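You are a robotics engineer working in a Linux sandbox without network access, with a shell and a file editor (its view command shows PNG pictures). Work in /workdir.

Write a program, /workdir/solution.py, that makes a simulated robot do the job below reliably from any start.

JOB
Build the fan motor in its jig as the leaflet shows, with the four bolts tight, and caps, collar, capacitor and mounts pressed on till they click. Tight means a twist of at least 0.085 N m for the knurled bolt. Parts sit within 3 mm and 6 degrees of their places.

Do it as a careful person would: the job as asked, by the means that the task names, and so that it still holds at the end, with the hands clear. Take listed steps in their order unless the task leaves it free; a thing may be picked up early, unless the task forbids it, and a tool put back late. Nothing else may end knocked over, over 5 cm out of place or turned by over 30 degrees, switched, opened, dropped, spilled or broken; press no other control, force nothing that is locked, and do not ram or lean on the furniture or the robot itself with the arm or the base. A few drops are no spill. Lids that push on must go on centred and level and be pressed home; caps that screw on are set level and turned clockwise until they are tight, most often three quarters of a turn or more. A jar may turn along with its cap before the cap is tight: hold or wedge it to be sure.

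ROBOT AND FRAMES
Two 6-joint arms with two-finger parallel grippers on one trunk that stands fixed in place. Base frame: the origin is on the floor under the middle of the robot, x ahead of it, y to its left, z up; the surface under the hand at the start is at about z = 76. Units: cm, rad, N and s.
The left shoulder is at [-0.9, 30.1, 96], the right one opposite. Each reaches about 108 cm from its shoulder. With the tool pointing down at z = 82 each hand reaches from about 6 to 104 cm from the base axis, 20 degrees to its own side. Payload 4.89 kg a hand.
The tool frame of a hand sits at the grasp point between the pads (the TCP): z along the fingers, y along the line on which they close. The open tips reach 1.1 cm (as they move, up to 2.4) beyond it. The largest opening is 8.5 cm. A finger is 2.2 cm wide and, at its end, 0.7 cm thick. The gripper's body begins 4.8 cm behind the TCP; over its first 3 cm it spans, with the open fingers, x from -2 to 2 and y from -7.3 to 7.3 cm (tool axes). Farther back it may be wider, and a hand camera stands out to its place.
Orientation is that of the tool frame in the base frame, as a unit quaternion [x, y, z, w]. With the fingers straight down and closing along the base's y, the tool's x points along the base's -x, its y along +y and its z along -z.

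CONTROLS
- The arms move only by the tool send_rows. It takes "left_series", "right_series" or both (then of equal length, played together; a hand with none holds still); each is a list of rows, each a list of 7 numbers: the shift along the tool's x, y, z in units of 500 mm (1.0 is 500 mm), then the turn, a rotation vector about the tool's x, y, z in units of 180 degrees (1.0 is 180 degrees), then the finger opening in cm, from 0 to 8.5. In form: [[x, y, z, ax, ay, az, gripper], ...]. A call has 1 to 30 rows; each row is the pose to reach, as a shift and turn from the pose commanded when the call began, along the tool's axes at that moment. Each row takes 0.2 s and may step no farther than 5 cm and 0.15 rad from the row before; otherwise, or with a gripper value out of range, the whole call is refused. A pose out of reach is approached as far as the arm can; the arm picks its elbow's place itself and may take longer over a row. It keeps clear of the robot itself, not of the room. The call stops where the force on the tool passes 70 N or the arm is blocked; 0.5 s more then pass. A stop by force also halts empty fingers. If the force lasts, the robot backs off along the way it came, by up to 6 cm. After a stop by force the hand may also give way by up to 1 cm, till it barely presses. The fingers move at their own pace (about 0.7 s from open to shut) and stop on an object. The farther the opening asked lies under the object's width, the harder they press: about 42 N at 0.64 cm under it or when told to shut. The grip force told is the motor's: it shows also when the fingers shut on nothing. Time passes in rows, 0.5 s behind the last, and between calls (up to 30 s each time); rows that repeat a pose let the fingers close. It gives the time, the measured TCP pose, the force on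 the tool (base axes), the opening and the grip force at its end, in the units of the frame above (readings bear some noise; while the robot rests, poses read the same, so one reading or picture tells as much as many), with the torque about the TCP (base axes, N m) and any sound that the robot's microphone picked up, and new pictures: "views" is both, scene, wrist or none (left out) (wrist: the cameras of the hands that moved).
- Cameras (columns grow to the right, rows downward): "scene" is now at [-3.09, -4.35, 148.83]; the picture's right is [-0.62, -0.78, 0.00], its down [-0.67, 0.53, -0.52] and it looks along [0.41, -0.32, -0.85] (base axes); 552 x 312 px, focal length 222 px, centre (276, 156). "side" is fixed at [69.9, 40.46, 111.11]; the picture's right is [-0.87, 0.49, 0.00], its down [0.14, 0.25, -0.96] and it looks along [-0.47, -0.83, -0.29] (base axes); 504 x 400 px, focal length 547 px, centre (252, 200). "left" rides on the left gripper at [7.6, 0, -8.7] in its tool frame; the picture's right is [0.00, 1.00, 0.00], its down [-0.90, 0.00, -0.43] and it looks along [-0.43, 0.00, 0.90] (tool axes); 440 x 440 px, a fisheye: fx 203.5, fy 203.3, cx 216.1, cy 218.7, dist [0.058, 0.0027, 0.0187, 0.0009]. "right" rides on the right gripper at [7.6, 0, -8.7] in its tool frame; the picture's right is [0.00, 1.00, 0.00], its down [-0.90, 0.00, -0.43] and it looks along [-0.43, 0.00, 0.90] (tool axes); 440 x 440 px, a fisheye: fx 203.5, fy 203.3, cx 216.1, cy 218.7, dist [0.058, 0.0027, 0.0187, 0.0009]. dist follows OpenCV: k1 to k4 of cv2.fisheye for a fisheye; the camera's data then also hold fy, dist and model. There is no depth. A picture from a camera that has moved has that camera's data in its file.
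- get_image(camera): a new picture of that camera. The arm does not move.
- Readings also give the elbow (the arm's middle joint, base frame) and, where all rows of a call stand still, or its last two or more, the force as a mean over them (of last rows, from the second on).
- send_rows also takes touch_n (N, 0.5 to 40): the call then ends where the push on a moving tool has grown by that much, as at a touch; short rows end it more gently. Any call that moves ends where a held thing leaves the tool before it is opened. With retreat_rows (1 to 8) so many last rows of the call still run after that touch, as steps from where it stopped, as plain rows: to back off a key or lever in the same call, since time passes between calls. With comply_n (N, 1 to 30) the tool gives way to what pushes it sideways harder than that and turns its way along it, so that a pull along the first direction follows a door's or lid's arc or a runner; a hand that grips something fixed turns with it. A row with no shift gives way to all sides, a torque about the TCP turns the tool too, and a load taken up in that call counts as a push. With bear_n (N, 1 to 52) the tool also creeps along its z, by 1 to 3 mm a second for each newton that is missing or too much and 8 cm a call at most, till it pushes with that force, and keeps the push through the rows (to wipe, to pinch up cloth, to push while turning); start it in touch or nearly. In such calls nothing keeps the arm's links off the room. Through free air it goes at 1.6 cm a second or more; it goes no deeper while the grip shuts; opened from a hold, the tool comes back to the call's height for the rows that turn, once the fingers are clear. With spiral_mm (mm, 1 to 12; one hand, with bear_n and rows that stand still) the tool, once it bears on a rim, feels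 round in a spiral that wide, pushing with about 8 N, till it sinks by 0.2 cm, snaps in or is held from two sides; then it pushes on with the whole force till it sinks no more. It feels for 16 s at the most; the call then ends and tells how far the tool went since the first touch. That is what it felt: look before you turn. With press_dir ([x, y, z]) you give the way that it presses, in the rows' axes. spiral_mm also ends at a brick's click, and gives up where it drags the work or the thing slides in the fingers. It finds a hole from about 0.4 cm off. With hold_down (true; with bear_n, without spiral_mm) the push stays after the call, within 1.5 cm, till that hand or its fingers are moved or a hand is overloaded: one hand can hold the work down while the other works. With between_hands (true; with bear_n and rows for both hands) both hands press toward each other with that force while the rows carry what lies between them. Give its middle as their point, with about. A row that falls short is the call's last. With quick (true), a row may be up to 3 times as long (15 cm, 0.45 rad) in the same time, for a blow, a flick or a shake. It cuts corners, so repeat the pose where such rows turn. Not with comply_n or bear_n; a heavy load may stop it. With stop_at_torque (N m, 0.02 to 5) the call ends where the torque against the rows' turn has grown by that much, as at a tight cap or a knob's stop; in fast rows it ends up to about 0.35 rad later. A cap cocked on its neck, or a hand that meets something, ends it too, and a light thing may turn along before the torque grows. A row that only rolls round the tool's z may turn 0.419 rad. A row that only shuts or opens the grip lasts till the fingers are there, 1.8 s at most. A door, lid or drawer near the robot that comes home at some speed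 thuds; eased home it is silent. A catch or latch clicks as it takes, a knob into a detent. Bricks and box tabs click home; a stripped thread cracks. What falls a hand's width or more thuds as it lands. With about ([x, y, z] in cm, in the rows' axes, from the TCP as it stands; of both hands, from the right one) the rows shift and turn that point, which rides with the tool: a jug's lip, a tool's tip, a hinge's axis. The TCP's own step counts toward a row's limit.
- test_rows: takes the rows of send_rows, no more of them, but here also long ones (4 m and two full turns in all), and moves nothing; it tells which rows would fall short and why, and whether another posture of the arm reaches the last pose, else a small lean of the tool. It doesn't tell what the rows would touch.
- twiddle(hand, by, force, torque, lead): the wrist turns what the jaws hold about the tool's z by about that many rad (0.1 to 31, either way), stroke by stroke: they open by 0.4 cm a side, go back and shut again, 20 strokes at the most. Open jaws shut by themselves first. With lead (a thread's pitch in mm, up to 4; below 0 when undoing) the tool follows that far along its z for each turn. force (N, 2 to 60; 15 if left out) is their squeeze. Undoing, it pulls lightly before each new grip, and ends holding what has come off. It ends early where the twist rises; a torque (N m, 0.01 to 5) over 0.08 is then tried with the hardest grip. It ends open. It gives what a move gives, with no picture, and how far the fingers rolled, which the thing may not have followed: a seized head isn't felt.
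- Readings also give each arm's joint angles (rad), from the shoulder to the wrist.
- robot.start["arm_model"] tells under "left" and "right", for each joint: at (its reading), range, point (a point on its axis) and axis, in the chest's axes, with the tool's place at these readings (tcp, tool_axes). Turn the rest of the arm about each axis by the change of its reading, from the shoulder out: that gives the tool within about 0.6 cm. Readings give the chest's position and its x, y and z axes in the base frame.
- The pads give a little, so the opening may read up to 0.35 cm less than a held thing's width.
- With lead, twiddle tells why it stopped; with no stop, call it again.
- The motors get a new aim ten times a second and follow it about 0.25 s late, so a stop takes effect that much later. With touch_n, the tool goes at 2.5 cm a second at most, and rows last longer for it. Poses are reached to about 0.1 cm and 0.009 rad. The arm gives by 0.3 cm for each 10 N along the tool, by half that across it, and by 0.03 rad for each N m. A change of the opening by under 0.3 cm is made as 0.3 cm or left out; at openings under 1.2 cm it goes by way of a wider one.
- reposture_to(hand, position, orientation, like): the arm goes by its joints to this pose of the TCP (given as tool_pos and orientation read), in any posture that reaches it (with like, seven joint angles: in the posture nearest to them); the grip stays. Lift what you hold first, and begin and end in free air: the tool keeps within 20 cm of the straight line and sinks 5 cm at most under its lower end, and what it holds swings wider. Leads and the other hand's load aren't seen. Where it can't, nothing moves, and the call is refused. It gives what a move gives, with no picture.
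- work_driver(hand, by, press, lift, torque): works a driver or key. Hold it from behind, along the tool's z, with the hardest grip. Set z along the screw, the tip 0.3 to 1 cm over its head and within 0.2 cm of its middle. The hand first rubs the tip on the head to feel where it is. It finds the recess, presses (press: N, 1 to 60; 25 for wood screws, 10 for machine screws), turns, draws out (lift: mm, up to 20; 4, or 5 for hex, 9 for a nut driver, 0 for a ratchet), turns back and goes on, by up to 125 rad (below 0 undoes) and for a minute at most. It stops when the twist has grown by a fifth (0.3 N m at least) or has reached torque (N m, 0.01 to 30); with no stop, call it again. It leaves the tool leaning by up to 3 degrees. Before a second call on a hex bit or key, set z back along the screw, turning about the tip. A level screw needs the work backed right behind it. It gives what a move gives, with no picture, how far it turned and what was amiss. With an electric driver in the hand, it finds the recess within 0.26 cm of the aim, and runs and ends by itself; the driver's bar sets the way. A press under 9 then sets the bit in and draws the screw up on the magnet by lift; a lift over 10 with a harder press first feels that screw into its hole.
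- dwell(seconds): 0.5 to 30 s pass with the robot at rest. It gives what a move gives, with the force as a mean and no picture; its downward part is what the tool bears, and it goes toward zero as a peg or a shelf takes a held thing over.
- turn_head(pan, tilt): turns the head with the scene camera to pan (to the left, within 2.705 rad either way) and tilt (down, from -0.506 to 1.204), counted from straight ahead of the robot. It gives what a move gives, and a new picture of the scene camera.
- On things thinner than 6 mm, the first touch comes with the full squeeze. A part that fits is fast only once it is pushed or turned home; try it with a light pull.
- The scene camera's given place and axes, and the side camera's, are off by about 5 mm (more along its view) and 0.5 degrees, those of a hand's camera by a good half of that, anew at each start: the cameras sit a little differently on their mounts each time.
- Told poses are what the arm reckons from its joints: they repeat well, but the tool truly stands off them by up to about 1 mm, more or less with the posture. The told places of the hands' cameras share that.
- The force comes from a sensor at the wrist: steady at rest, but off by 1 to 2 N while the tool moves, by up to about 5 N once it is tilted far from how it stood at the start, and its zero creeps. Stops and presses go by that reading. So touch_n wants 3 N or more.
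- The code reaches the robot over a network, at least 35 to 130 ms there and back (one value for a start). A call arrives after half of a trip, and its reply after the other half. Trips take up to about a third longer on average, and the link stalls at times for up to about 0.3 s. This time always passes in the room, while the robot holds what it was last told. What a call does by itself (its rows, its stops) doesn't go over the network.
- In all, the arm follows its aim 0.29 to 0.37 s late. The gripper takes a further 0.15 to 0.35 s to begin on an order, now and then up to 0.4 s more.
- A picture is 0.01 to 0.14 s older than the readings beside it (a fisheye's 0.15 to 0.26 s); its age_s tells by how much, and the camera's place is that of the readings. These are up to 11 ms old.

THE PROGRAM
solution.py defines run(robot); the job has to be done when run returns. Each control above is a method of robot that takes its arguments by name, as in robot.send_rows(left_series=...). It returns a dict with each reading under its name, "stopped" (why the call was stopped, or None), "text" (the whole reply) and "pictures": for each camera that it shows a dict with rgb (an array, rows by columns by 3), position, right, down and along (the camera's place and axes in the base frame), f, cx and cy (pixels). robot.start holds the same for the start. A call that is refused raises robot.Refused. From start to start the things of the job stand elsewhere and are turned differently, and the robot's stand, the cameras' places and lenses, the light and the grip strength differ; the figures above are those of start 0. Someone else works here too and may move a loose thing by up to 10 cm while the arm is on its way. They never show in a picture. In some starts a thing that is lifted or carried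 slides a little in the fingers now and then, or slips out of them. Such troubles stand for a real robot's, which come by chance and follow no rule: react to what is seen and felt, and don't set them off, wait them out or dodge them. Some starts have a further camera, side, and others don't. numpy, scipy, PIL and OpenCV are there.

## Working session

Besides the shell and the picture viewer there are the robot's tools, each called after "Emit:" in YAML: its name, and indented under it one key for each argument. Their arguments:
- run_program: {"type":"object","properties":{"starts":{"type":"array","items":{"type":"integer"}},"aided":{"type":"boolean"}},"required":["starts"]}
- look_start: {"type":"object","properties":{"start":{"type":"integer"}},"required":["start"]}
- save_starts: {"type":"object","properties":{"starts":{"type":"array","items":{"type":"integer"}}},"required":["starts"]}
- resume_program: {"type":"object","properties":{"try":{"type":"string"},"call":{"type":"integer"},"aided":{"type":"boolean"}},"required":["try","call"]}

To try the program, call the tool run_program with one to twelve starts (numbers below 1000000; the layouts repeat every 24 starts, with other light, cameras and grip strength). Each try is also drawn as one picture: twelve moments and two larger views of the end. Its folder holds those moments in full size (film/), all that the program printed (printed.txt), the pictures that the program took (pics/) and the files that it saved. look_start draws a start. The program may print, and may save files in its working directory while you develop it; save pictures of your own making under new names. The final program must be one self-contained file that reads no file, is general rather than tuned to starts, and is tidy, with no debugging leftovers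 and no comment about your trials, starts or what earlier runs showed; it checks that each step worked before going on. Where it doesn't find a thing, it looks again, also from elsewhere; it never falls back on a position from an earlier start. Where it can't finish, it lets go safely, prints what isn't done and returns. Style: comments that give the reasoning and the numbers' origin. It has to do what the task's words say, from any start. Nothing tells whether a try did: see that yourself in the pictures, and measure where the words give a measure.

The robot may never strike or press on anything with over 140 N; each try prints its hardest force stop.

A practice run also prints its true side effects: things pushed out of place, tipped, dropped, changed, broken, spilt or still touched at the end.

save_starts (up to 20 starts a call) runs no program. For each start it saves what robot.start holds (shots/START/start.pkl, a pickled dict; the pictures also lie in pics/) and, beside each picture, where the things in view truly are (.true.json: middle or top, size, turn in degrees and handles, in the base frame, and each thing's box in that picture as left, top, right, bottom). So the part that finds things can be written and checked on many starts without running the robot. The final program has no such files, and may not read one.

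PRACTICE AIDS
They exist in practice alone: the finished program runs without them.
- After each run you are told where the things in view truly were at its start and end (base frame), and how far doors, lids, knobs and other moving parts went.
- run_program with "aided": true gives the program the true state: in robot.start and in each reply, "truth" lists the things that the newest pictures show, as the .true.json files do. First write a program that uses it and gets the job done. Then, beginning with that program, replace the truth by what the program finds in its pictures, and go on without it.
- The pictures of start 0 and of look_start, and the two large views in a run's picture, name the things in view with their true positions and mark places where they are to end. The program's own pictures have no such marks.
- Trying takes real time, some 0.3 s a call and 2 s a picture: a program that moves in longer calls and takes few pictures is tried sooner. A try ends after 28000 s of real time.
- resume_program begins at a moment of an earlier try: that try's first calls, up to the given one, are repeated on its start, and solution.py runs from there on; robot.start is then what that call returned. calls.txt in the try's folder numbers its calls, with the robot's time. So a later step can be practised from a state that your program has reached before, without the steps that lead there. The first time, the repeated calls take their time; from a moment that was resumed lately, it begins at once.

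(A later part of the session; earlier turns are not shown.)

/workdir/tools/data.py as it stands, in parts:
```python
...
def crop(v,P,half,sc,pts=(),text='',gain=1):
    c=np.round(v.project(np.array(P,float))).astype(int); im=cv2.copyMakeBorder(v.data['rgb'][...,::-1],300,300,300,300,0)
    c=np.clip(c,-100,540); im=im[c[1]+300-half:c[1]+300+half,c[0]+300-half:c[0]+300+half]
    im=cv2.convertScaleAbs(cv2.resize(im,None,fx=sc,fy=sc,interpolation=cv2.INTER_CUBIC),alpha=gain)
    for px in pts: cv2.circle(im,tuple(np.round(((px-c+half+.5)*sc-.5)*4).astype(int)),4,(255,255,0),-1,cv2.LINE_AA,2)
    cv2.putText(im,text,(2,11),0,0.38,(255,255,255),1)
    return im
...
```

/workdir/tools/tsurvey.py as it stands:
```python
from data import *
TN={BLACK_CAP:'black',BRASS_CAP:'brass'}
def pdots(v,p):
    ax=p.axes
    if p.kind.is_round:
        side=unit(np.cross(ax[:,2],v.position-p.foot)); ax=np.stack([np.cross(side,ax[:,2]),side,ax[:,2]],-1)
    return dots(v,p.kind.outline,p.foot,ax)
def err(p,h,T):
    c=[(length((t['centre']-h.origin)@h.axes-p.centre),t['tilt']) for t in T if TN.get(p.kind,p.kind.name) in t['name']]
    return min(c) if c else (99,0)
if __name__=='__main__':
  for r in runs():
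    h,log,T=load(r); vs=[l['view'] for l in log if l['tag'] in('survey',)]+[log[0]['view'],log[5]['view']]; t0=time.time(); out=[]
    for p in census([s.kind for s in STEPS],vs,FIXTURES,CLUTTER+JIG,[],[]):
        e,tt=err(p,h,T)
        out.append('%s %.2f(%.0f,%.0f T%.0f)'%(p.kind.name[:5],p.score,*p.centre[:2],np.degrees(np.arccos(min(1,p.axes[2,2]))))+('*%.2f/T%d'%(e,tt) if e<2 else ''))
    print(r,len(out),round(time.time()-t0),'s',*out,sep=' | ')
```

```bash
cd /workdir && cat tools/mk.sh tools/build.py tools/dev.py tools/recensus.py tools/sol.py; ls runs/045_start307/pics | grep png | tr '\n' ' ' | cut -c1-2200
```

```text
#!/bin/bash
# usage: mk.sh 'python overrides'
cd /workdir; cat tools/dev.py > tmp/dev1.py; echo "$1" >> tmp/dev1.py; python3 tools/build.py tmp/dev1.py; python3 -c "import ast;ast.parse(open('/workdir/solution.py').read())"; date
import glob,sys
src='\n\n'.join(open(f).read() for f in sorted(glob.glob('/workdir/src/[0-9]*.py')))
open('/workdir/tools/sol.py','w').write(src)
if len(sys.argv)>1:
    open('/workdir/solution.py','w').write(src+('' if sys.argv[1]=='final' else '\n\n'+open(sys.argv[1]).read()))
# ---- development wrapper ----
import pickle as _pk, time as _tm, os as _os, traceback as _tb, builtins as _bi
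np.set_printoptions(precision=2,suppress=True,linewidth=200)
_KN={s.kind.name:s.kind for s in STEPS}; _TN={'black cap':'black','brass cap':'brass'}
class _P(_pk.Pickler):
    def persistent_id(s,o): return o.name if isinstance(o,Kind) else None
class _U(_pk.Unpickler):
    def persistent_load(s,n): return _KN[n]
def _dump(o,f): _P(open(f,'wb')).dump(o)
def _pt(p): return None if p is None else (p.kind,p.foot,p.axes,p.score)
class _G: n=0; t=0; truth=[]; pics=[]; tag=''; job=None; stop=None; t0=_tm.time()
def _log(*a):
    with open('log.txt','a') as f: _bi.print(_G.n,'%.0f'%_G.t,*a,file=f)
def print(*a):
    _log('PRINT',*a); _bi.print(_G.n,*a)
    if str(a[0]).startswith('Stopped'): _log(_tb.format_exc()[-900:].replace('\n',' | '))
    if _G.job and _G.job.failures>_MAXFAIL: raise SystemExit
class _Proxy:
    def __init__(s,r): s.r=r; s.start=r.start; s.Refused=r.Refused
    def __getattr__(s,k):
        def f(**a):
            try: r=getattr(s.r,k)(**a)
            except s.Refused as e: _log('REFUSED',k,e); raise
            _G.n+=1; _G.t=r.get('time',_G.t)
            if r.get('pictures'): _G.truth=r.get('truth',[])
            ex=[l[:230] for l in r['text'].split('\n') if l and not l.startswith(('left_','right_','chest','time','head','left joints','right joints','truth'))]
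            if k!='get_image' and ex and not (len(ex)<3 and ('as was asked' in ' '.join(ex) or 'amount asked' in ' '.join(ex)) and 'heard' not in ' '.join(ex)): _log('   ',k,{x:a[x] for x in a if 'series' not in x and x!='press_dir'},*ex)
            return r
        return f
def _terr(hand,p):
    c=[((t['centre']-hand.origin)@hand.axes-p.centre,t['tilt']) for t in _G.truth if _TN.get(p.kind.name,p.kind.name) in t['name']]
    return 'TRUE%s T%d'%min(c,key=lambda e:length(e[0])) if c else ''
def _ps(p): return '%s %s T%.0f s%.2f'%(p.kind.name,p.centre,np.degrees(np.arccos(np.clip(p.axes[2,2],-1,1))),p.score)
def _wrap(cls,name):
    def d(f):
        o=getattr(cls,name); setattr(cls,name,lambda s,*a,**k:f(o,s,*a,**k))
    return d
@_wrap(Hand,'picture')
def _(o,s):
    v=o(s); _G.pics.append(dict(n=_G.n,tag=_G.tag,hand=s.name,data={k:x for k,x in v.data.items() if k!='rgb'},opening=v.opening,frame=(s.origin,s.axes,s.camera_error,s.balance),held=_pt(s.held),truth=_G.truth)); return v
@_wrap(Hand,'bear')
def _(o,s,*a,**k):
    r=o(s,*a,**k); _log('   bear',a[:1]+tuple(k.values()),s.tips(),s.force(),s.opening()); return r
@_wrap(Hand,'push')
def _(o,s,p,f):
    T=[]; sh=s.shift
    def g(*a,**k): r=sh(*a,**k); T.append('%.2f,%.2f,%.2f/%.0f,%.0f,%.0f/%.2f'%(*(s.pose()[0]-p),*s.force(),s.opening())); return r
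    s.shift=g
    try: o(s,p,f)
    finally: del s.shift; _log('   push',f,*T)
@_wrap(Hand,'line')
def _(o,s,*a,**k):
    if k.get('touch') and s.held and _G.tag=='place' and _INHAND:
        s.picture(); _G.tag='placing'; p,ax=s.pose(); _log('   inhand',_terr(s,Part(s.held.kind,p+ax@s.held.foot,ax@s.held.axes)),'w',s.opening())
    r=o(s,*a,**k)
    if k.get('touch') and (r or s.held or k['touch']>5):
        p,ax=s.pose(); _log('   touch',r,*(('foot',p+ax@s.held.foot) if s.held else ('tips',s.tips())),s.force(),s.opening())
    return r
_INHAND=True
@_wrap(Job,'tighten')
def _(o,s,seat):
    r=o(s,seat); _log('   tight %.3f'%r); return r
@_wrap(Bench,'take_stock')
def _(o,s,*a):
    _G.tag='survey'; o(s,*a); _log('STOCK',len(s.loose),'/',len(s.steps),' | '.join('%s(%.0f,%.0f T%.0f %.2f)'%(p.kind.name[:5],*p.centre[:2],np.degrees(np.arccos(np.clip(p.axes[2,2],-1,1))),p.score) for p in s.loose))
_adj=adjust
def adjust(h,v,o,fixed=(),covering=()):
    o0,a0=h.origin,h.axes; r=_adj(h,v,o,fixed,covering)
    if covering: _log('REFIT',r,((h.origin-o0)@a0).round(3).tolist(),'%.4f'%rotation_vector(h.axes@a0.T)[2])
    return r
@_wrap(Bench,'examine')
def _(o,s,p):
    _G.tag=p.kind.name; r=o(s,p); _log(' exam',*((_ps(r[0]),_terr(s.hands[0],r[0])) if r[0] else ('REFUTED',_ps(p)))); return r
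@_wrap(Job,'pick')
def _(o,s,m,p,v):
    L=[np.degrees(np.arccos(np.clip(-tool_pose(m.held,e)[1][2,2],-1,1))) for e in (m.start,m.end)]
    _log(' pick',m.hand.name,'c%.1f L%.0f/%.0f op%.1f'%(m.cost,*L,m.opening-m.width),'held',m.held.foot-[0,0,tip_depth(m.width)],'to',m.end.foot,'T%.0f'%np.degrees(np.arccos(min(1,m.end.axes[2,2]))))
    o(s,m,p,v); _log('   w',m.hand.opening(),m.hand.reading('gripper_force'),'miss',m.held.foot-m.hand.held.foot)
@_wrap(Job,'place')
def _(o,s,m,*a,**k):
    _G.tag='place'; return o(s,m,*a,**k)
@_wrap(Job,'do_step')
def _(o,s,seat):
    i=STEPS.index(seat); _log('STEP',i,seat.kind.name,'real %.0f'%(_tm.time()-_G.t0),'cpu %.0f'%_tm.process_time())
    _dump(dict(hands=[{k:x for k,x in h.__dict__.items() if k not in('robot','reply','body')} for h in s.hands],unparked=[h.name for h in s.unparked],i=i,unsure=s.unsure,loose=[_pt(p) for p in s.loose],n=_G.n),'state_%d.pkl'%_G.n)
    if i==_G.stop: raise SystemExit
    if _NOBOLTS and seat.kind is BOLT:
        b=[p for p in s.loose or [] if p.kind is BOLT]
        if b: s.loose.remove(b[0]); s.fitted.append(b[0])
        return
    o(s,seat)
@_wrap(Job,'settle_in')
def _(o,s):
    _G.job=s
    if _RESUME:
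        st=_U(open('/workdir/runs/%s/state_%d.pkl'%_RESUME[:2],'rb')).load(); r=s.robot.dwell(seconds=0.5); H={h.name:h for h in s.hands}
        for d in st['hands']: H[d['name']].__dict__.update(d); H[d['name']].reply=r
        s.hands=[H[d['name']] for d in st['hands']]; s.unparked=[H[n] for n in st['unparked']]; s.steps=STEPS[st['i']:]; s.fitted=[x.part() for x in STEPS[:st['i']]]
        s.loose=st['loose'] and [Part(*p) for p in st['loose']]; s.unsure=st.get('unsure',s.loose is None); s.loose=s.loose or []; _G.n=st['n']+1; _G.stop=_RESUME[2]
        if len(_RESUME)>3:
            _G.n=_RESUME[3]+1; s.unsure=True; s.unparked=list(s.hands)
            for h in s.hands: h.aim=h.base_pose(); h.asked_opening=h.opening(); h.held=None
    else:
        o(s)
        for h in s.hands: _log('FRAME',h.name,h.origin,np.degrees(np.arctan2(h.axes[1,0],h.axes[0,0])).round(2),h.camera_error*[1,1,1,100,100,100])
_RESUME=None; _NOBOLTS=False; _MAXFAIL=4
_run=run
def run(robot):
    if 'right_tool_pos' not in robot.start: robot.start.update(robot.dwell(seconds=0.5))
    try: _run(_Proxy(robot))
    except SystemExit: pass
    except Exception: print(_tb.format_exc()[-700:])
    finally: _dump(_G.pics,'pics.pkl'); _log('END real %.0f cpu %.0f'%(_tm.time()-_G.t0,_tm.process_time()))
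from rl import *
import re
for run in sys.argv[1:]:
    P=pics(run); L=open(rdir(run)+'/log.txt').read().split('\n')
    steps=[(int(l.split()[0]),int(l.split()[3])) for l in L if ' STEP ' in l]
    stocks=[(int(l.split()[0]),l) for l in L if ' STOCK ' in l]
    for (n0,_),(n1,l) in zip(stocks,stocks[1:]):
        Q=[p for p in P if max(n0,steps[0][0])<p['n']<=n1 and p['tag']=='survey'][:7]; vs=[view(p) for p in Q]
        i=[k for n,k in steps if n<=Q[0]['n']][-1]; fitted=[s.part() for s in STEPS[:i]]; S=FIXTURES+[s for p in fitted for s in p.solids()]
        ref=[(m[0],float(m[1]),float(m[2])) for m in re.findall(r'([a-z ]{4,5})\((-?\d+),(-?\d+)',l)]
        t=time.time(); F=census([s.kind for s in STEPS[i:]],vs,S,CLUTTER+JIG+[RACK],fitted,[])
        odd=[p for p in F if not is_sure(p) or not any(r[0].strip()==p.kind.name[:5].strip() and length(p.centre[:2]-r[1:])<1.5 for r in ref)]
        print(run,n1,len(F),'/',19-i,'%.0fs'%(time.time()-t),*[ps(p) for p in odd],sep=' | ',flush=True)
"""Builds the fan motor in its jig, in the order of the leaflet.

Lengths are in cm, angles in rad, forces in N. Unless said otherwise, places are in the bench
frame: the origin is on the board's top under the motor's axis, x points to the back of the bench
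(towards the capacitor's cup), y to the left along the board, z up. The sizes of the parts and of
the bench's fixtures were measured in hand-camera pictures and by touch. Where the bench stands and
where the parts lie is found anew in the pictures of each run.
"""
import copy
import functools
from dataclasses import dataclass, replace

import cv2
import numpy as np
from scipy.optimize import least_squares
from scipy.spatial.transform import Rotation

X, Y, UP = np.eye(3)
DOWNWARD = np.diag([-1.0, 1.0, -1.0])  # tool axes with the fingers straight down


class Trouble(Exception):
    """A step did not go as planned; looking again and repeating it may help."""


# --------------------------------------------------------------------------------------------------
# Geometry
# --------------------------------------------------------------------------------------------------

def length(v):
    return np.sqrt(np.sum(np.square(v), axis=-1))


def unit(v):
    return v / (length(v)[..., None] + 1e-12)


def turn(axis, angle=1.0):
    """Rotation matrices about the axes by the angles (both may be arrays)."""
    vector = np.asarray(axis, float) * np.asarray(angle, float)[..., None]
    return Rotation.from_rotvec(vector.reshape(-1, 3)).as_matrix().reshape(vector.shape + (3,))


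def rotation_vector(matrix):
    return Rotation.from_matrix(matrix).as_rotvec()


def tilt_to(axis):
    """The shortest rotations that bring UP onto the unit axes."""
    hinge = unit(np.cross(UP, axis) + 1e-7 * X)
    return turn(hinge, np.arccos(np.clip(axis[..., 2], -1, 1)))


def heading(angle):
    angle = np.asarray(angle, float)
    return np.stack([np.cos(angle), np.sin(angle), 0 * angle], -1)


def grid(*values):
    """All combinations of the values, one in each row."""
    return np.stack(np.meshgrid(*values, indexing='ij'), -1).reshape(-1, len(values)).astype(float)


class Solid:
    """A box, or a cylinder along its own z, that the hands keep clear of."""

    def __init__(self, centre, half, axes=np.eye(3), is_round=False):
        self.centre, self.half = np.array(centre, float), np.array(half, float)
        self.axes, self.is_round = axes, is_round
        self.top = self.centre[2] + self.half[2]   # of an upright one

    def placed(self, centre, axes):
        return Solid(centre + axes @ self.centre, self.half, axes @ self.axes, self.is_round)

    def distance(self, points):
        """Signed distance from the surface, below zero inside."""
        local = np.abs((points - self.centre) @ self.axes)
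        if self.is_round:
            over = [np.hypot(local[..., 0], local[..., 1]) - self.half[0],
                    local[..., 2] - self.half[2]]
        else:
            over = [local[..., i] - self.half[i] for i in range(3)]
        outside = np.sqrt(sum(np.maximum(o, 0) ** 2 for o in over))
        return outside + np.minimum(np.maximum.reduce(over), 0)

    def corners(self):
        if self.is_round:
            rim = heading(np.arange(0, 12, 1 if self.half[0] > 0.5 else 3) * np.pi / 6)
            local = np.vstack([rim + z * UP for z in np.linspace(-1, 1, 2 + int(self.half[2]))])
        else:
            local = grid((-1, 0, 1), (-1, 0, 1), (-1, 1))
        return self.centre + (local * self.half) @ self.axes.T


def box(xs, ys, zs):
    limits = np.array([xs, ys, zs], float)
    return Solid(limits.mean(1), np.ptp(limits, axis=1) / 2)


def post(x, y, radius, z0, z1):
    return Solid((x, y, (z0 + z1) / 2), (radius, radius, (z1 - z0) / 2), is_round=True)


def gaps(points, radii, solids, enough=3.0):
    """For each row of balls, the least gap to any of the solids, capped at enough."""
    least = np.full(len(points), float(enough))
    middle = points.mean(1)
    spread = (length(points - middle[:, None]) + radii).max(1)
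    # Bounding spheres rule most of the solids out at once.
    apart = (length(middle[:, None] - [solid.centre for solid in solids]) - spread[:, None]
             - length([solid.half for solid in solids]))
    for index in np.flatnonzero((apart < enough).any(0)):
        near = solids[index].distance(middle) - spread < least
        if near.any():
            gap = solids[index].distance(points[near]) - radii
            least[near] = np.minimum(least[near], gap.min(1))
    return least


# --------------------------------------------------------------------------------------------------
# The bench
# --------------------------------------------------------------------------------------------------

TABLE_Z = -1.2                 # the board is 1.2 thick
ROUGH_BOARD_Z = 76 - TABLE_Z   # base frame, from the stated height of the bench; then felt
BOARD = box((-18.5, 9.5), (-29, 29), (-9, 0))
TABLE = box((-20.5, 65), (-75, 48), (-30, TABLE_Z))
WALL = box((-150, 65), (-100, -75), (-77, 150))
RACK = box((-9.7, 6.7), (-26.5, -24.5), (-1, 4.7))
STAND = box((0.1, 3.1), (23.5, 26.5), (-1, 3.2))   # the block with a hole for the rotor
SOCKET = box((10.8, 19.2), (32.7, 46.2), (-2, 2.1))
SWITCH = box((12.3, 17.7), (33.2, 37.2), (-2, 4.2))  # with a margin: it must not be pressed
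JIG = ([box((-4.4, 4.4), (-4.4, 4.4), (-1, 2.0)), box((-1.2, 1.2), (-6.6, 6.6), (-1, 2.0)),
        box((4, 7.4), (-1.3, 1.3), (-1, 2.0))]   # with the rear bracket's plate, ears and arm
       + [box((3.4, 4.4), (side * 1.2, side * 4.4), (-1, 2.5)).placed(0, turn(UP, angle))
          for side in (-1, 1) for angle in np.arange(4) * np.pi / 2])

BOLT_HOLES = grid((-2.45, 2.45), (-2.45, 2.45))
STUDS = grid((0,), (-5.35, 5.35))
CUP = (5.8, 0)
BOSS_TOP, POST_TOP, CUP_TOP, EAR_TOP, STUD_TOP = 2.6, 4.2, 3.2, 2.0, 2.9
REAR_BRACKET = ([post(0, 0, 1.65, 1, BOSS_TOP), post(*CUP, 1.55, 1, CUP_TOP)]
                + [post(x, y, 0.3, 1, STUD_TOP) for x, y in STUDS]
                + [post(x, y, 0.6, 1, POST_TOP) for x, y in BOLT_HOLES]
                # Two guide tabs at each corner centre the stator.
                + [box((3.15, 3.45), (side * 1.9, side * 3.0), (1, 4.8)).placed(0, turn(UP, angle))
                   for side in (-1, 1) for angle in np.arange(4) * np.pi / 2])

RACK_HOLES = grid((-8.25, -3.75, 0.75, 5.25), (-25.5,))
FELT_PEGS = grid((-8.5,), (12.5, 18.5))
WASHER_PEGS = grid((-12,), (5.5,))
PEG_SHOULDER = 0.8
PEGS = ([post(x, y, 0.95, -1, 1.3) for x, y in FELT_PEGS]
        + [post(x, y, 0.7, -1, 1.2) for x, y in WASHER_PEGS])

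# The leaflet leans back by 30 degrees; its easel fills the space behind it.
LEAFLET = Solid((-0.3, -53.5, 10.0), (5.2, 21.8, 16.3), turn(UP, -0.26) @ turn(Y, 0.524))
CLUTTER = [LEAFLET, SOCKET, SWITCH,
           box((22, 42), (1, 20), (-2, 3)),       # tray of knobs
           box((16, 60), (-80, -25), (-2, 10)),   # rag and fan guard
           box((34, 60), (-25, 50), (-2, 19)),    # fan column
< truncated lines 296-1971 >
...go down to its place')

    def place(self, move):
        """Carries the held part to its goal and lets it go. Returns how much too high that was."""
        hand, seat, kind = move.hand, move.seat, move.end.kind
        position, axes = tool_pose(hand.held, move.end)
        self.go(hand, position + lift_of(seat) * UP, axes)
        if not hand.grips(move.width):
            raise Trouble(f'the {kind.name} has slipped')
        short = self.lower(hand, position, seat)
        if seat and seat.fit == 'tight' and short > 1:   # onto the shaft, as far as the grip holds
            hand.push(position + (short - 0.6) * UP, 12)
            hand.relax()
        hand.held = None
        hand.grip(move.opening)
        top = max(move.end.foot[2] + short + kind.height, seat.mouth if seat else kind.width)
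        hand.shift((top + 1.5 - hand.tips()[2]) * UP, step=1.5)
        return short

    def set_aside(self, move):
        self.place(move)
        end = move.end
        if end.axes[2, 2] > 0.3 and not move.seat:   # it has righted itself
            end = resting(end.kind, end.centre * [1, 1, 0], tilt_to(end.axes[:, 2]).T @ end.axes)
        self.loose.append(end)

    def put_down(self, move):
        """Sets the part aside that a hand still holds after a move went wrong."""
        hand, held, solids = move.hand, move.hand.held, self.solids()
        grasp = -held.foot[None] @ held.axes, held.axes.T[None]
        for goal in self.ways_to_rest(held.kind, solids):
            hand.grip(hand.asked_opening)
            if not hand.grips(hand.opening()):
                hand.held, self.unsure = None, True   # it has dropped, and may lie anywhere
                return
            options = Options(hand, *grasp, move.width, goal)
            [column], [cost] = options.cheapest(np.r_[0], np.r_[COST_MAX], move.opening, solids)
            if np.isfinite(cost):
                move.end, move.seat = options.parts[column], goal.seat
                try:
                    return self.set_aside(move)
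                except Trouble as trouble:
                    print(f'Not set aside there: {trouble}.')
                    if not hand.held:
                        self.unsure = True
                        return
        # Failing all that, it is lowered onto a free spot as it hangs.
        axes = hand.aimed_pose()[1]
        spot = free_spots(hand, held.kind, solids)[0] - axes @ held.centre
        self.go(hand, spot + (held.kind.height / 2 + 3) * UP, axes)
        self.unsure = True
        hand.let_go()

    def drag_out(self, part):
        """Draws a part out of a corner, with the shut fingertips pressed lightly on its top."""
        hand, ways = self.hands[0], heading(np.arange(16) * np.pi / 8)
        solids = [solid for solid in self.solids(but=part) if solid not in (BOARD, TABLE)]
        way = ways[np.argmax(sum(gaps(part.body + reach * ways[:, None], 0.0, solids)
                                 for reach in (0.5, 1.5, 3)))]
        top = np.append(part.body[:2], part.solids()[0].corners()[:, 2].max())
        if abs(self.feel(top + 0.3 * way, 0, 3)) < 0.4:
            hand.shift(-0.15 * UP)
            hand.shift(3 * way, step=0.3, touch=15)
        self.withdraw(top[2] + 3)
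        self.unsure = self.jolted = True

    # Pressing and screwing

    def withdraw(self, height):
        """Takes the fingertips off what they press, up to the height."""
        hand = self.hands[0]
        pressed = hand.force()[2] > TOUCH
        if pressed:
            hand.relax()
        # Pressing curls parted fingertips in, against the shaft, and may wedge shut ones apart.
        # They stay so until they are moved, and would take along what is between them.
        if (pressed and hand.asked_opening) or hand.opening() > hand.asked_opening + 0.15:
            hand.grip(max(hand.opening(), hand.asked_opening) + 0.6)
        hand.shift((height - hand.tips()[2]) * UP, step=1.5)

    def drive_down(self, seat, short):
        """Pushes a sleeve down that drags on the shaft, which takes about 25 N.

        It jams unless it is pushed evenly from both sides, on a ledge that is only 0.35 wide."""
        hand, top, clear = self.hands[0], seat.top(), SHAFT_TOP + 1.5
        # Parted fingertips would curl in and catch on the shaft's end, so shut ones go first.
        if top[2] + short > SHAFT_TOP:
            excess = self.feel(SHAFT_TOP * UP, 0, SLEEVE.height + 0.5)
            hand.push(hand.pose()[0] - (excess + 0.1) * UP, 45)
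            self.withdraw(clear)
            short = SHAFT_TOP - top[2]
        # The shaft's end has about as much play as a look at it is off by, so the first try
        # splits the difference and later ones go by the one or the other.
        seen = refine(Part(SLEEVE, (seat.home + short) * UP, np.eye(3)), [hand.picture()], 0.2)
        trust = (0.5, 1, 0)[self.failures % 3]
        self.feel(top + trust * seen.foot * [1, 1, 0], seat.tips, SHAFT_TOP + 0.6 - top[2])
        hand.push(hand.pose()[0] + top - hand.tips(), 45)
        self.withdraw(clear)

    def press_home(self, seat, short):
        """Pushes the part home with the fingertips. Returns how far its top is felt too high."""
        hand, top = self.hands[0], seat.top()
        on_shaft = seat.fit == 'tight' and seat.mouth > top[2]
        if on_shaft and short > 1:
            self.drive_down(seat, short)
        rise = max(short, seat.mouth - top[2]) + 0.8
        slides = (-0.6, -0.3, 0, 0.3, 0.6) if seat.kind is MOUNT else (0,)
        excess = self.feel(top, seat.tips, rise, slides)
        forces = {'loose': [10, 20], 'thread': []}.get(seat.fit, [20, 30, 40, 50, 52])
        fast = seat.fit != 'click' and seat is not STEPS[0]
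        while forces and -2 * HEIGHT_PLAY < excess < (1 if on_shaft else np.inf):
            clicked = any(other.heard_click for other in self.hands)
            # The rear sleeve may stick askew, and the rotor with it; 40 N set it square.
            fast |= forces[0] > 40 if seat.fit == 'tight' else clicked
            if fast and excess < 0.6 * HEIGHT_PLAY:
                break
            hand.bear(forces[0])
            before, excess = excess, hand.tips()[2] - top[2]
            if before - excess < 0.15:
                forces.pop(0)
        self.withdraw(top[2] + rise + 0.5)
        return excess

    def screw_in(self, hand, position, opening):
        """Turns the head between the fingers, stroke by stroke. Returns the twist that it takes."""
        twist = 0.0
        for _ in range(12):   # the thread takes about six turns
            # A light grip runs the bolt down; the hand sinks with it, 0.7 mm a turn.
            hand.roll_back(position, 2 * ROLL_MAX - hand.roll_left(), opening, BOLT.width - 0.6)
            if not hand.roll(2 * ROLL_MAX, sink=0.04, stop_at_torque=0.055):
                continue
            # The hardest grip tightens it in short steps. The pads slip on the knurl before the
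            # thread comes to harm, so the twist that counts is that of the highest readings.
            hand.roll_back(position, max(3 - hand.roll_left(), 0), opening, 0.0)
            readings = [0.0]
            while len(readings) < 18 and twist < BOLT_TORQUE + 3 * TORQUE_NOISE:
                hand.roll(0.15)
                readings.append(hand.reading('ft_torque')[2])
                twist = np.mean(sorted(readings)[-2:])
                if len(readings) > 3 and twist < 0.04:
                    break
            if twist > BOLT_TORQUE + TORQUE_NOISE:
                break
        return twist

    def tighten(self, seat):
        """Screws a bolt in by its knurled head. Returns the twist that it has taken."""
        hand, opening = self.hands[0], BOLT.width + 0.8
        # The pads take the head's upper part, so that the fingers' links pass over the shaft.
        position, axes = self.stance(hand, np.array([*seat.at, 9.2]), opening)
        self.go(hand, position + 2 * UP, axes, opening)
        try:
            blocked = hand.line(position, step=0.4, rest=2, touch=TOUCH)
            return 0.0 if blocked else self.screw_in(hand, position, opening)
        finally:   # by a bolt that is still held, the hand would lift the motor out of the jig
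            hand.grip(opening)
            hand.shift(2.5 * UP)

    # The steps

    def confirm(self, part):
        found, views = self.examine(part)
        if not found:
            self.unsure = True
            raise Trouble(f'the {part.kind.name} is no longer where it was seen')
        if not self.failures:
            self.check_stock(views)
        return found, views

    def bring(self, seat, patience):
        """Moves a part for the seat: onto it if it can, else to where it is easier to take.

        Returns how far over its home it was let go, or None if it is not there yet."""
        if self.unsure or not any(part.kind is seat.kind for part in self.loose):
            self.take_stock()
        parts = [part for part in self.loose if part.kind is seat.kind]
        if not parts:
            self.failures += 2
            self.refuted.clear()
            raise Trouble(f'the {seat.kind.name} is not to be seen')
        # Of two alike, the one nearer the jig goes first: the growing motor will hem it in.
        part, views = self.confirm(min(parts, key=lambda part: length(part.centre)))
        lean_max = LEAN_MAX if seat.kind is BOLT or not patience else 0.3
        move = self.best_move(part, None if part.leaning else seated(seat, lean_max))
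        wanted = part
        near = {other: other.distance(part.centre) - other.kind.height for other in self.loose
                if other is not part}
        for neighbour in sorted(near, key=near.get):
            if not move and near[neighbour] < 5:   # it may be what hems the part in
                part, views = self.confirm(neighbour)
                move = self.best_move(part)
        if not move:
            self.drag_out(wanted)
            raise Trouble(f'the fingers cannot get at the {seat.kind.name}')
        try:
            self.pick(move, part, views)
            for hand in self.hands:
                hand.heard_click = False
            return self.place(move) if move.seat is seat else self.set_aside(move)
        except Trouble:
            if move.hand.held:
                self.put_down(move)
            else:
                self.unsure |= part not in self.loose
            raise

    def do_step(self, seat):
        """Brings a part to the seat and makes it fast, trying again where that fails."""
        name, short, self.failures = seat.kind.name, None, 0
        for hand in self.hands:
            hand.barred.clear()
        for attempt in range(32):
            try:
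                if self.jolted:
                    self.follow_board()
                if short is None:
                    short = self.bring(seat, patience=attempt < 4)
                    continue
                tight = seat.fit != 'thread' or self.tighten(seat) > BOLT_TORQUE + TORQUE_NOISE
                short = self.press_home(seat, short)
                play = min(HEIGHT_PLAY, seat.kind.height / 2)
                if short < -play or (short > play and seat.fit == 'loose' and self.failures):
                    short, self.unsure = None, True
                    raise Trouble(f'the {name} is not felt in its place')
                if not tight or short > play:
                    raise Trouble(f'the {name} is loose or too high ({short:.2f} cm)')
                return
            except Trouble as trouble:
                self.failures += 1
                if self.failures > 14 or any(hand.held for hand in self.hands):
                    raise
                if self.failures % 3 == 0:   # time to doubt what was taken for known
                    self.jolted, self.unsure = True, self.unsure or short is None
                print(f'Trying again: {trouble}.')
        raise Trouble(f'the {name} could not be brought to its place')

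    def build(self):
        self.settle_in()
        while self.steps:
            self.do_step(self.steps[0])
            self.fitted.append(self.steps.pop(0).part())

    def leave(self):
        """Takes the hands clear, and empty."""
        for hand in self.unparked:
            if hand.held:
                hand.let_go()
            hand.shift(2 * UP)
            hand.park(self.solids())


def run(robot):
    job = Job(robot)
    for stage in (job.build, job.leave):
        try:
            stage()
        except Exception as trouble:   # whatever it was, the hands still have to let go and leave
            print(f'Stopped: {trouble}.')
    undone = ', '.join(seat.kind.name for seat in job.steps)
    print(f'Not fitted: {undone}.' if undone else 'The fan motor is built.')
000_left.png 000_right.png 000_scene.png 000_side.png 004_right.png 007_right.png 009_right.png 011_right.png 014_right.png 016_right.png 018_right.png 021_right.png 023_right.png 027_right.png 030_right.png 032_right.png 035_right.png 044_left.png 046_left.png 050_left.png 052_left.png 055_left.png 058_left.png 063_right.png 065_right.png 069_right.png 092_right.png 095_right.png 111_right.png 114_right.png 117_right.png 137_right.png 140_right.png 142_right.png 159_right.png 161_right.png 163_right.png 180_right.png 182_right.png 186_right.png 203_right.png 206_right.png 224_right.png 226_right.png 228_right.png 245_right.png 247_right.png 251_right.png 266_right.png 269_right.png 309_right.png 312_right.png 351_right.png 354_right.png 364_right.png 366_right.png 369_right.png 371_right.png 373_right.png 375_right.png 377_right.png 379_right.png 381_right.png 383_right.png 385_right.png 387_right.png 389_right.png 392_right.png 394_right.png 396_right.png 398_right.png 401_right.png 403_right.png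 441_right.png 443_right.png 445_right.png 447_right.png 449_right.png 451_right.png 453_right.png 455_right.png 457_right.png 460_right.png 462_right.png 465_right.png 467_right.png 469_right.png 471_right.png 473_right.png 475_right.png 477_right.png 479_right.png 481_right.png 484_right.png 486_right.png 488_right.png 490_right.png 493_right.png 495_right.png 497_right.png 499_right.png 501_right.png 503_right.png 505_right.png 508_right.png 510_right.png 512_right.png 514_right.png 516_right.png 518_right.png 521_right.png 523_right.png 527_left.png 532_right.png 534_right.png 537_right.png 539_right.png 541_right.png 543_right.png 545_right.png 547_right.png 549_right.png 552_right.png 554_right.png 556_right.png 558_right.png 561_right.png 563_right.png 565_right.png 567_right.png 569_right.png 571_right.png 573_right.png 575_right.png 577_right.png 579_right.png 581_right.png 584_right.png 586_right.png 588_right.png 590_right.png 592_right.png 594_right.png 596_right.png 598_right.png 600_right.png 602_right.png 604_right.png 606_right.png 608_right.png 610_right.png 613_right.png 616_right.png 618_right.png 620_right.png 622_right.png 624_right.png 626_right.p
```

```bash
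cd /workdir && cat tools/rl.py tools/mont.py; cat runs/045_start307/pics/392_right.json; python3 - <<'E'
from PIL import Image
ims=[]
for n in (392,394,396,398,465,467,469,471,473):
    im=Image.open(f'runs/045_start307/pics/{n}_right.png').convert('RGB').crop((116,98,316,298)).resize((440,440),Image.LANCZOS); ims.append(im)
M=Image.new('RGB',(1320,1320))
for i,im in enumerate(ims): M.paste(im,(440*(i%3),440*(i//3)))
M.save('tmp/m307.png')
E
```

```text
from tsurvey import *
KN={s.kind.name:s.kind for s in STEPS}
class U(pickle.Unpickler):
    def persistent_load(s,n): return KN[n]
def rdir(r): return glob.glob('/workdir/runs/%s*'%r)[0]
def pics(r):
    d=rdir(r); P=U(open(d+'/pics.pkl','rb')).load()
    fs=sorted([f for f in glob.glob(d+'/pics/*.png') if not os.path.basename(f).startswith('000') and 'scene' not in f],key=lambda f:int(os.path.basename(f).split('_')[0]))
    assert len(fs)==len(P),(len(fs),len(P))
    for p,f in zip(P,fs): p['file']=f
    return P
def view(p):
    h=H([0,0,0],0); h.origin,h.axes,h.camera_error,h.balance=p['frame']; p['h']=h
    return View(dict(p['data'],rgb=cv2.imread(p['file'])[...,::-1]),h,p['opening'])
def true(p,name): return [((t['centre']-p['frame'][0])@p['frame'][1],t['tilt'],t['yaw']) for t in p['truth'] if name in t['name']]
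def ps(p): return '%s %s T%.0f s%.2f'%(p.kind.name,p.centre.round(2),np.degrees(np.arccos(np.clip(p.axes[2,2],-1,1))),p.score)
class FakeRobot:
    start={h+k:v for h in ('left_','right_') for k,v in (('tool_pos',[0,0,0]),('orientation',[0,1,0,0]),('grip_width',8.5))}
def job_at(r,n):
    st=U(open(rdir(r)+'/state_%d.pkl'%n,'rb')).load(); j=Job(FakeRobot); Hs={h.name:h for h in j.hands}
    for d in st['hands']: Hs[d['name']].__dict__.update({k:x for k,x in d.items() if k!='body'})
    j.hands=[Hs[d['name']] for d in st['hands']]; j.steps=STEPS[st['i']:]; j.fitted=[x.part() for x in STEPS[:st['i']]]; j.loose=st['loose'] and [Part(*p) for p in st['loose']]
    j.unsure=False; return j
import sys,cv2,numpy as np,glob
def mont(ims,n,out='/workdir/tmp/m.png'):
    h=max(i.shape[0] for i in ims); w=max(i.shape[1] for i in ims)
    ims=[cv2.copyMakeBorder(i,0,h-i.shape[0],0,w-i.shape[1],0) for i in ims]
    while len(ims)%n: ims.append(np.zeros_like(ims[0]))
    cv2.imwrite(out,np.vstack([np.hstack(ims[i:i+n]) for i in range(0,len(ims),n)]))
if __name__=='__main__':
    n=int(sys.argv[1]); sc=float(sys.argv[2]); crop=None; fs=sys.argv[3:]
    if ',' in fs[0] and not fs[0].endswith('png'): crop=list(map(int,fs[0].split(','))); fs=fs[1:]
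    ims=[]
    for f in fs:
        im=cv2.imread(f)
        if crop: im=im[crop[1]:crop[3],crop[0]:crop[2]]
        im=cv2.resize(im,None,fx=sc,fy=sc,interpolation=cv2.INTER_CUBIC if sc>1 else cv2.INTER_AREA)
        cv2.putText(im,f.split('/')[-1][:-4],(3,14),0,0.45,(0,255,255),1); ims.append(im)
    mont(ims,n)
{"position": [70.86, 10.22, 101.63], "right": [0.7061, -0.7081, 0.0015], "down": [-0.6395, -0.6368, 0.4308], "along": [-0.3042, -0.3052, -0.9024], "f": 203.5, "cx": 216.1, "cy": 218.7, "fy": 203.3, "dist": [0.058, 0.0027, 0.0187, 0.0009], "model": "fisheye", "age_s": 0.212}
```

View /workdir/tmp/m307.png

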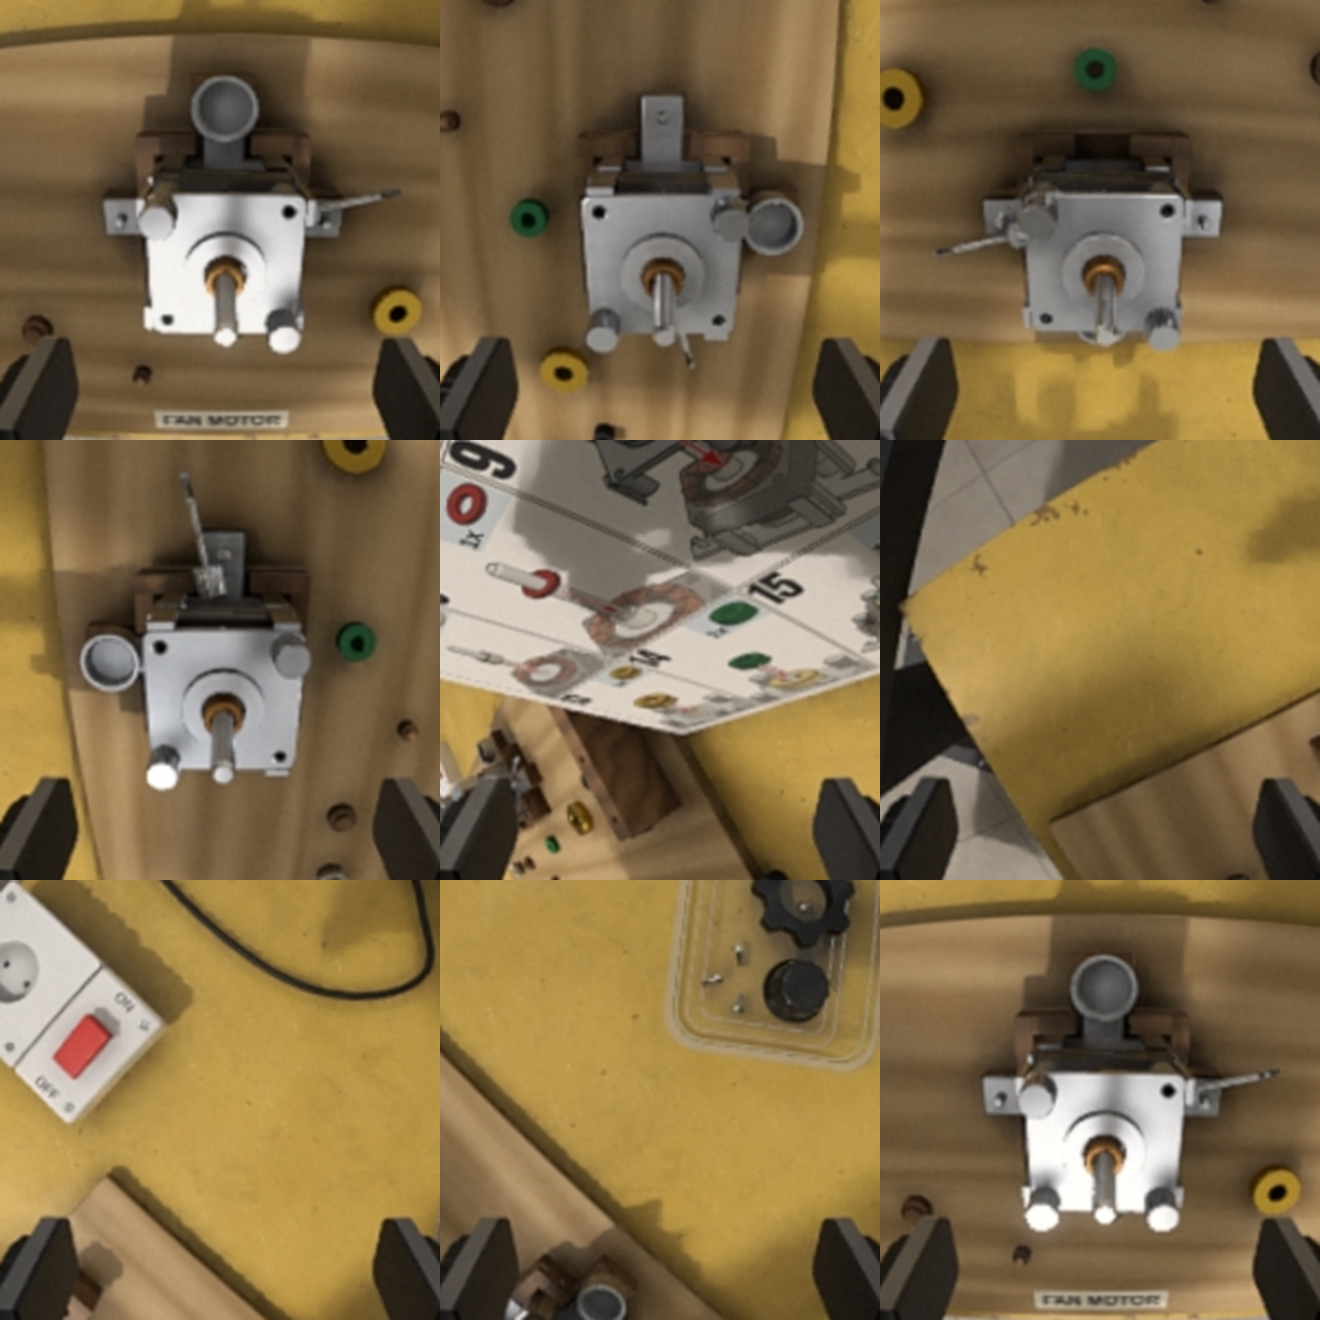

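```bash
cd /workdir && cat src/40_outline.py; sed -n 1,30p tools/tsurvey.py; cat tools/drops.py | head -40; nproc
```

```text
# --------------------------------------------------------------------------------------------------
# Outlines
# --------------------------------------------------------------------------------------------------
# An outline is an array of samples along a thing's edges. Each sample is five vectors: its place,
# the edge's direction, the way out of the thing, and the normals of the two faces that meet there.

RANDOM = np.random.default_rng(0)


def rim(radius, z, facing=1, at=(0, 0), hole=False):
    count = int(10 + 9 * radius)
    out = heading((np.arange(count) + 0.5) * 2 * np.pi / count)
    face = np.tile(facing * UP, (count, 1))
    return np.stack([(*at, z) + radius * out, np.cross(UP, out), face + (-out if hole else out),
                     face, face if hole else out], 1)


def edge(start, end, first, second, out=None, spacing=0.5):
    count = int(length(np.subtract(end, start)) / spacing) + 1
    along = np.subtract(end, start)
    out = np.add(first, second) if out is None else out
    return np.array([(start + along * (i + 0.5) / count, unit(along), out, first, second)
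                     for i in range(count)], float)


def drum(radius, z0, z1, ends=(-1, 1)):
    """A cylinder seen from its +x side."""
    return np.vstack([edge((0, side * radius, z0), (0, side * radius, z1), X, -X, side * Y, 0.35)
                      for side in (-1, 1)]
                     + [rim(radius, z1 if end > 0 else z0, end) for end in ends])


def square(xs, ys, z, facing=1, spacing=0.5):
    corners = np.array([(xs[0], ys[0], z), (xs[1], ys[0], z), (xs[1], ys[1], z), (xs[0], ys[1], z)])
    return np.vstack([edge(corners[i - 1], corners[i], facing * UP, side, spacing=spacing)
                      for i, side in enumerate((-X, -Y, X, Y))])


def trace(view, outline, origins, axes):
    """For each pose and sample: its pixel, the outward normal there, and how many faces show."""
    place, along, out, first, second = outline.astype(np.float32).transpose(1, 0, 2)
    eyes = np.einsum('ni,nij->nj', view.position - origins, axes).astype(np.float32)
    sight = eyes[:, None] - place
    faces = (np.sum(sight * first, -1) > 0) * 1 + (np.sum(sight * second, -1) > 0)
    across = unit(np.cross(along, sight))
    across *= np.copysign(np.float32(0.05), np.sum(across * out, -1))[..., None]
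    pixels, beside = (view.project(origins[:, None] + points @ axes.transpose(0, 2, 1))
                      for points in (place, place + across))
    return pixels, unit(beside - pixels), faces


def contrast(view, pixels, step):
    """From 0 to 1, how unlike the two sides are. Hue counts extra, as shadows hardly change it."""
    one, other = sample(view.rgb, pixels + step), sample(view.rgb, pixels - step)
    change = (one - other) / (one + other + 1)
    size = length(change + 1.5 * (change - change.mean(-1, keepdims=True)))
    return size / (size + 0.15)


def climb(score, trials, spread, rounds=9):
    """Random search that narrows down round the best trials. Returns the best and its score."""
    for step in range(rounds):
        best = trials[np.argsort(-score(trials, 1 - step / rounds))[:8]]
        noise = RANDOM.standard_normal((12,) + best.shape) * spread * 0.72 ** step
        trials = np.vstack([best, *(best + noise)])
    scores = score(trials, 0.0)
    best = trials[np.argsort(-scores)[:4]]
    return best[np.all(np.abs(best - best[0]) <= 0.5 * spread, 1)].mean(0), scores.max()


def landmarks():
    return np.vstack(
        [square((-18.5, 9.5), (-29, 29), 0, spacing=2.0), square((-17.6, -15.8), (-5, 5), 0),
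         rim(1.65, BOSS_TOP), rim(0.8, BOSS_TOP, hole=True), rim(1.58, CUP_TOP, at=CUP)]
        + [rim(0.6, POST_TOP, at=at) for at in BOLT_HOLES]
        + [rim(0.21, POST_TOP, at=at, hole=True) for at in BOLT_HOLES]
        + [rim(1.25, PEG_SHOULDER + 0.6, at=at) for at in FELT_PEGS]
        + [rim(0.95, PEG_SHOULDER + 0.2, at=at) for at in WASHER_PEGS]
        + [edge((x, y * 3.5, EAR_TOP), (x, y * 6.4, EAR_TOP), UP, x * X, spacing=0.3)
           for x, y in grid((-1, 1), (-1, 1))]
        + [edge((-1, y * 6.4, EAR_TOP), (1, y * 6.4, EAR_TOP), UP, y * Y, spacing=0.3)
           for y in (-1, 1)])


def bench_offset(view, spread, yaw_spread):
    """The shift and turn of the bench that fit one picture best, and how well they do."""
    marks = landmarks()[::2]

    def score(trials, coarseness):
        pixels, normals, faces = trace(view, marks, trials[:, :3], turn(UP, trials[:, 3]))
        seen = (faces > 0) * sample(view.free(), pixels)
        strength = contrast(view, pixels, (1 + 2 * coarseness) * normals)
        return np.sum(seen * (strength - 0.3), 1) / len(marks)

    spread = np.array([spread, spread, 0.3, yaw_spread])
    return climb(score, RANDOM.uniform(-1, 1, (1500, 4)) * spread, 0.15 * spread + (0, 0, 0.2, 0))


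def adjust(hand, views, offsets, fixed=(), covering=()):
    """Fits the camera's error on its mount (values 0 to 5), the bench's origin (6 to 8) and its yaw
    to the landmarks in the views, but for the fixed values and the marks that parts cover.

    It starts from the bench's offset in each view. Returns whether the fit is sound."""
    marks = landmarks()
    values = told = np.r_[hand.camera_error, hand.origin, rotation_vector(hand.axes)[2]]
    hiding = [RACK, STAND] + [solid for part in covering for solid in part.solids()]
    shown = [marks[gaps(np.linspace(marks[:, 0], view.position, 60, axis=1), 0.0, hiding) > 0.1]
             for view in views]

    def misfit(values, matches):
        hand.camera_error, hand.origin, hand.axes = values[:6], values[6:9], turn(UP, values[9])
        errors = []
        for view, (places, pixels, normals) in zip(views, matches):
            view.mount(hand.camera_error, hand.origin, hand.axes)
            errors.append(np.sum((view.project(places) - pixels) * normals, 1))
        return np.concatenate(errors)

    def residuals(values, matches, scale):
        errors = misfit(values, matches)
        mount = values[:6] / np.repeat((0.15, 0.002), 3)   # it is off by 3 mm and 0.3 degrees
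        return np.r_[errors / (1 + (errors / scale) ** 2) ** 0.4, mount,
                     1e5 * (values - told)[list(fixed)]]

    for reach in (3.0, 2.5, 2.0, 1.5, 1.5):
        steps, matches = np.linspace(-reach, reach, 41), []
        for view, offset, marks in zip(views, offsets, shown):
            pose = offset[None, :3], turn(UP, offset[3:])
            [pixels], [normals], [faces] = trace(view, marks, *pose)
            probes = pixels[:, None] + steps[:, None] * normals[:, None]
            strength = contrast(view, probes, normals[:, None])
            peak = strength.argmax(1)
            good = ((faces > 0) & (sample(view.free(), probes).min(1) > 0.99)
                    & (strength.max(1) > 0.3) & (np.abs(steps[peak]) < reach))
            matches.append((marks[good, 0], probes[good, peak[good]], normals[good]))
        values = least_squares(residuals, values, args=(matches, reach / 3), x_scale='jac').x
        errors, offsets = misfit(values, matches), np.zeros((len(views), 4))
    return np.median(np.abs(errors)) < 0.6   # sound fits leave about 0.3 pixels
from data import *
TN={BLACK_CAP:'black',BRASS_CAP:'brass'}
def pdots(v,p):
    ax=p.axes
    if p.kind.is_round:
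        side=unit(np.cross(ax[:,2],v.position-p.foot)); ax=np.stack([np.cross(side,ax[:,2]),side,ax[:,2]],-1)
    return dots(v,p.kind.outline,p.foot,ax)
def err(p,h,T):
    c=[(length((t['centre']-h.origin)@h.axes-p.centre),t['tilt']) for t in T if TN.get(p.kind,p.kind.name) in t['name']]
    return min(c) if c else (99,0)
if __name__=='__main__':
  for r in runs():
    h,log,T=load(r); vs=[l['view'] for l in log if l['tag'] in('survey',)]+[log[0]['view'],log[5]['view']]; t0=time.time(); out=[]
    for p in census([s.kind for s in STEPS],vs,FIXTURES,CLUTTER+JIG,[],[]):
        e,tt=err(p,h,T)
        out.append('%s %.2f(%.0f,%.0f T%.0f)'%(p.kind.name[:5],p.score,*p.centre[:2],np.degrees(np.arccos(min(1,p.axes[2,2]))))+('*%.2f/T%d'%(e,tt) if e<2 else ''))
    print(r,len(out),round(time.time()-t0),'s',*out,sep=' | ')
import sys,glob,re
for d in sorted(glob.glob('/workdir/runs/'+sys.argv[1]+'*/log.txt')):
    L=open(d).read().split('\n'); ex=None
    for i,l in enumerate(L):
        if ' exam ' in l: ex=l
        if ' pick ' in l: pk=l
        if 'PRINT' in l and ('left the tool' in l or 'slipped' in l):
            nx=[x for x in L[i:] if ' exam ' in x][:1]
            f=lambda s:re.sub(r' +',' ',re.sub(r'TRUE.*?\]','',s.split('exam')[1]))
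            print(d.split('/')[3],l.split()[0],re.search(r'row \d+|slipped',l)[0],f(ex),pk.split()[5],'->',*[f(x) for x in nx])
2
```

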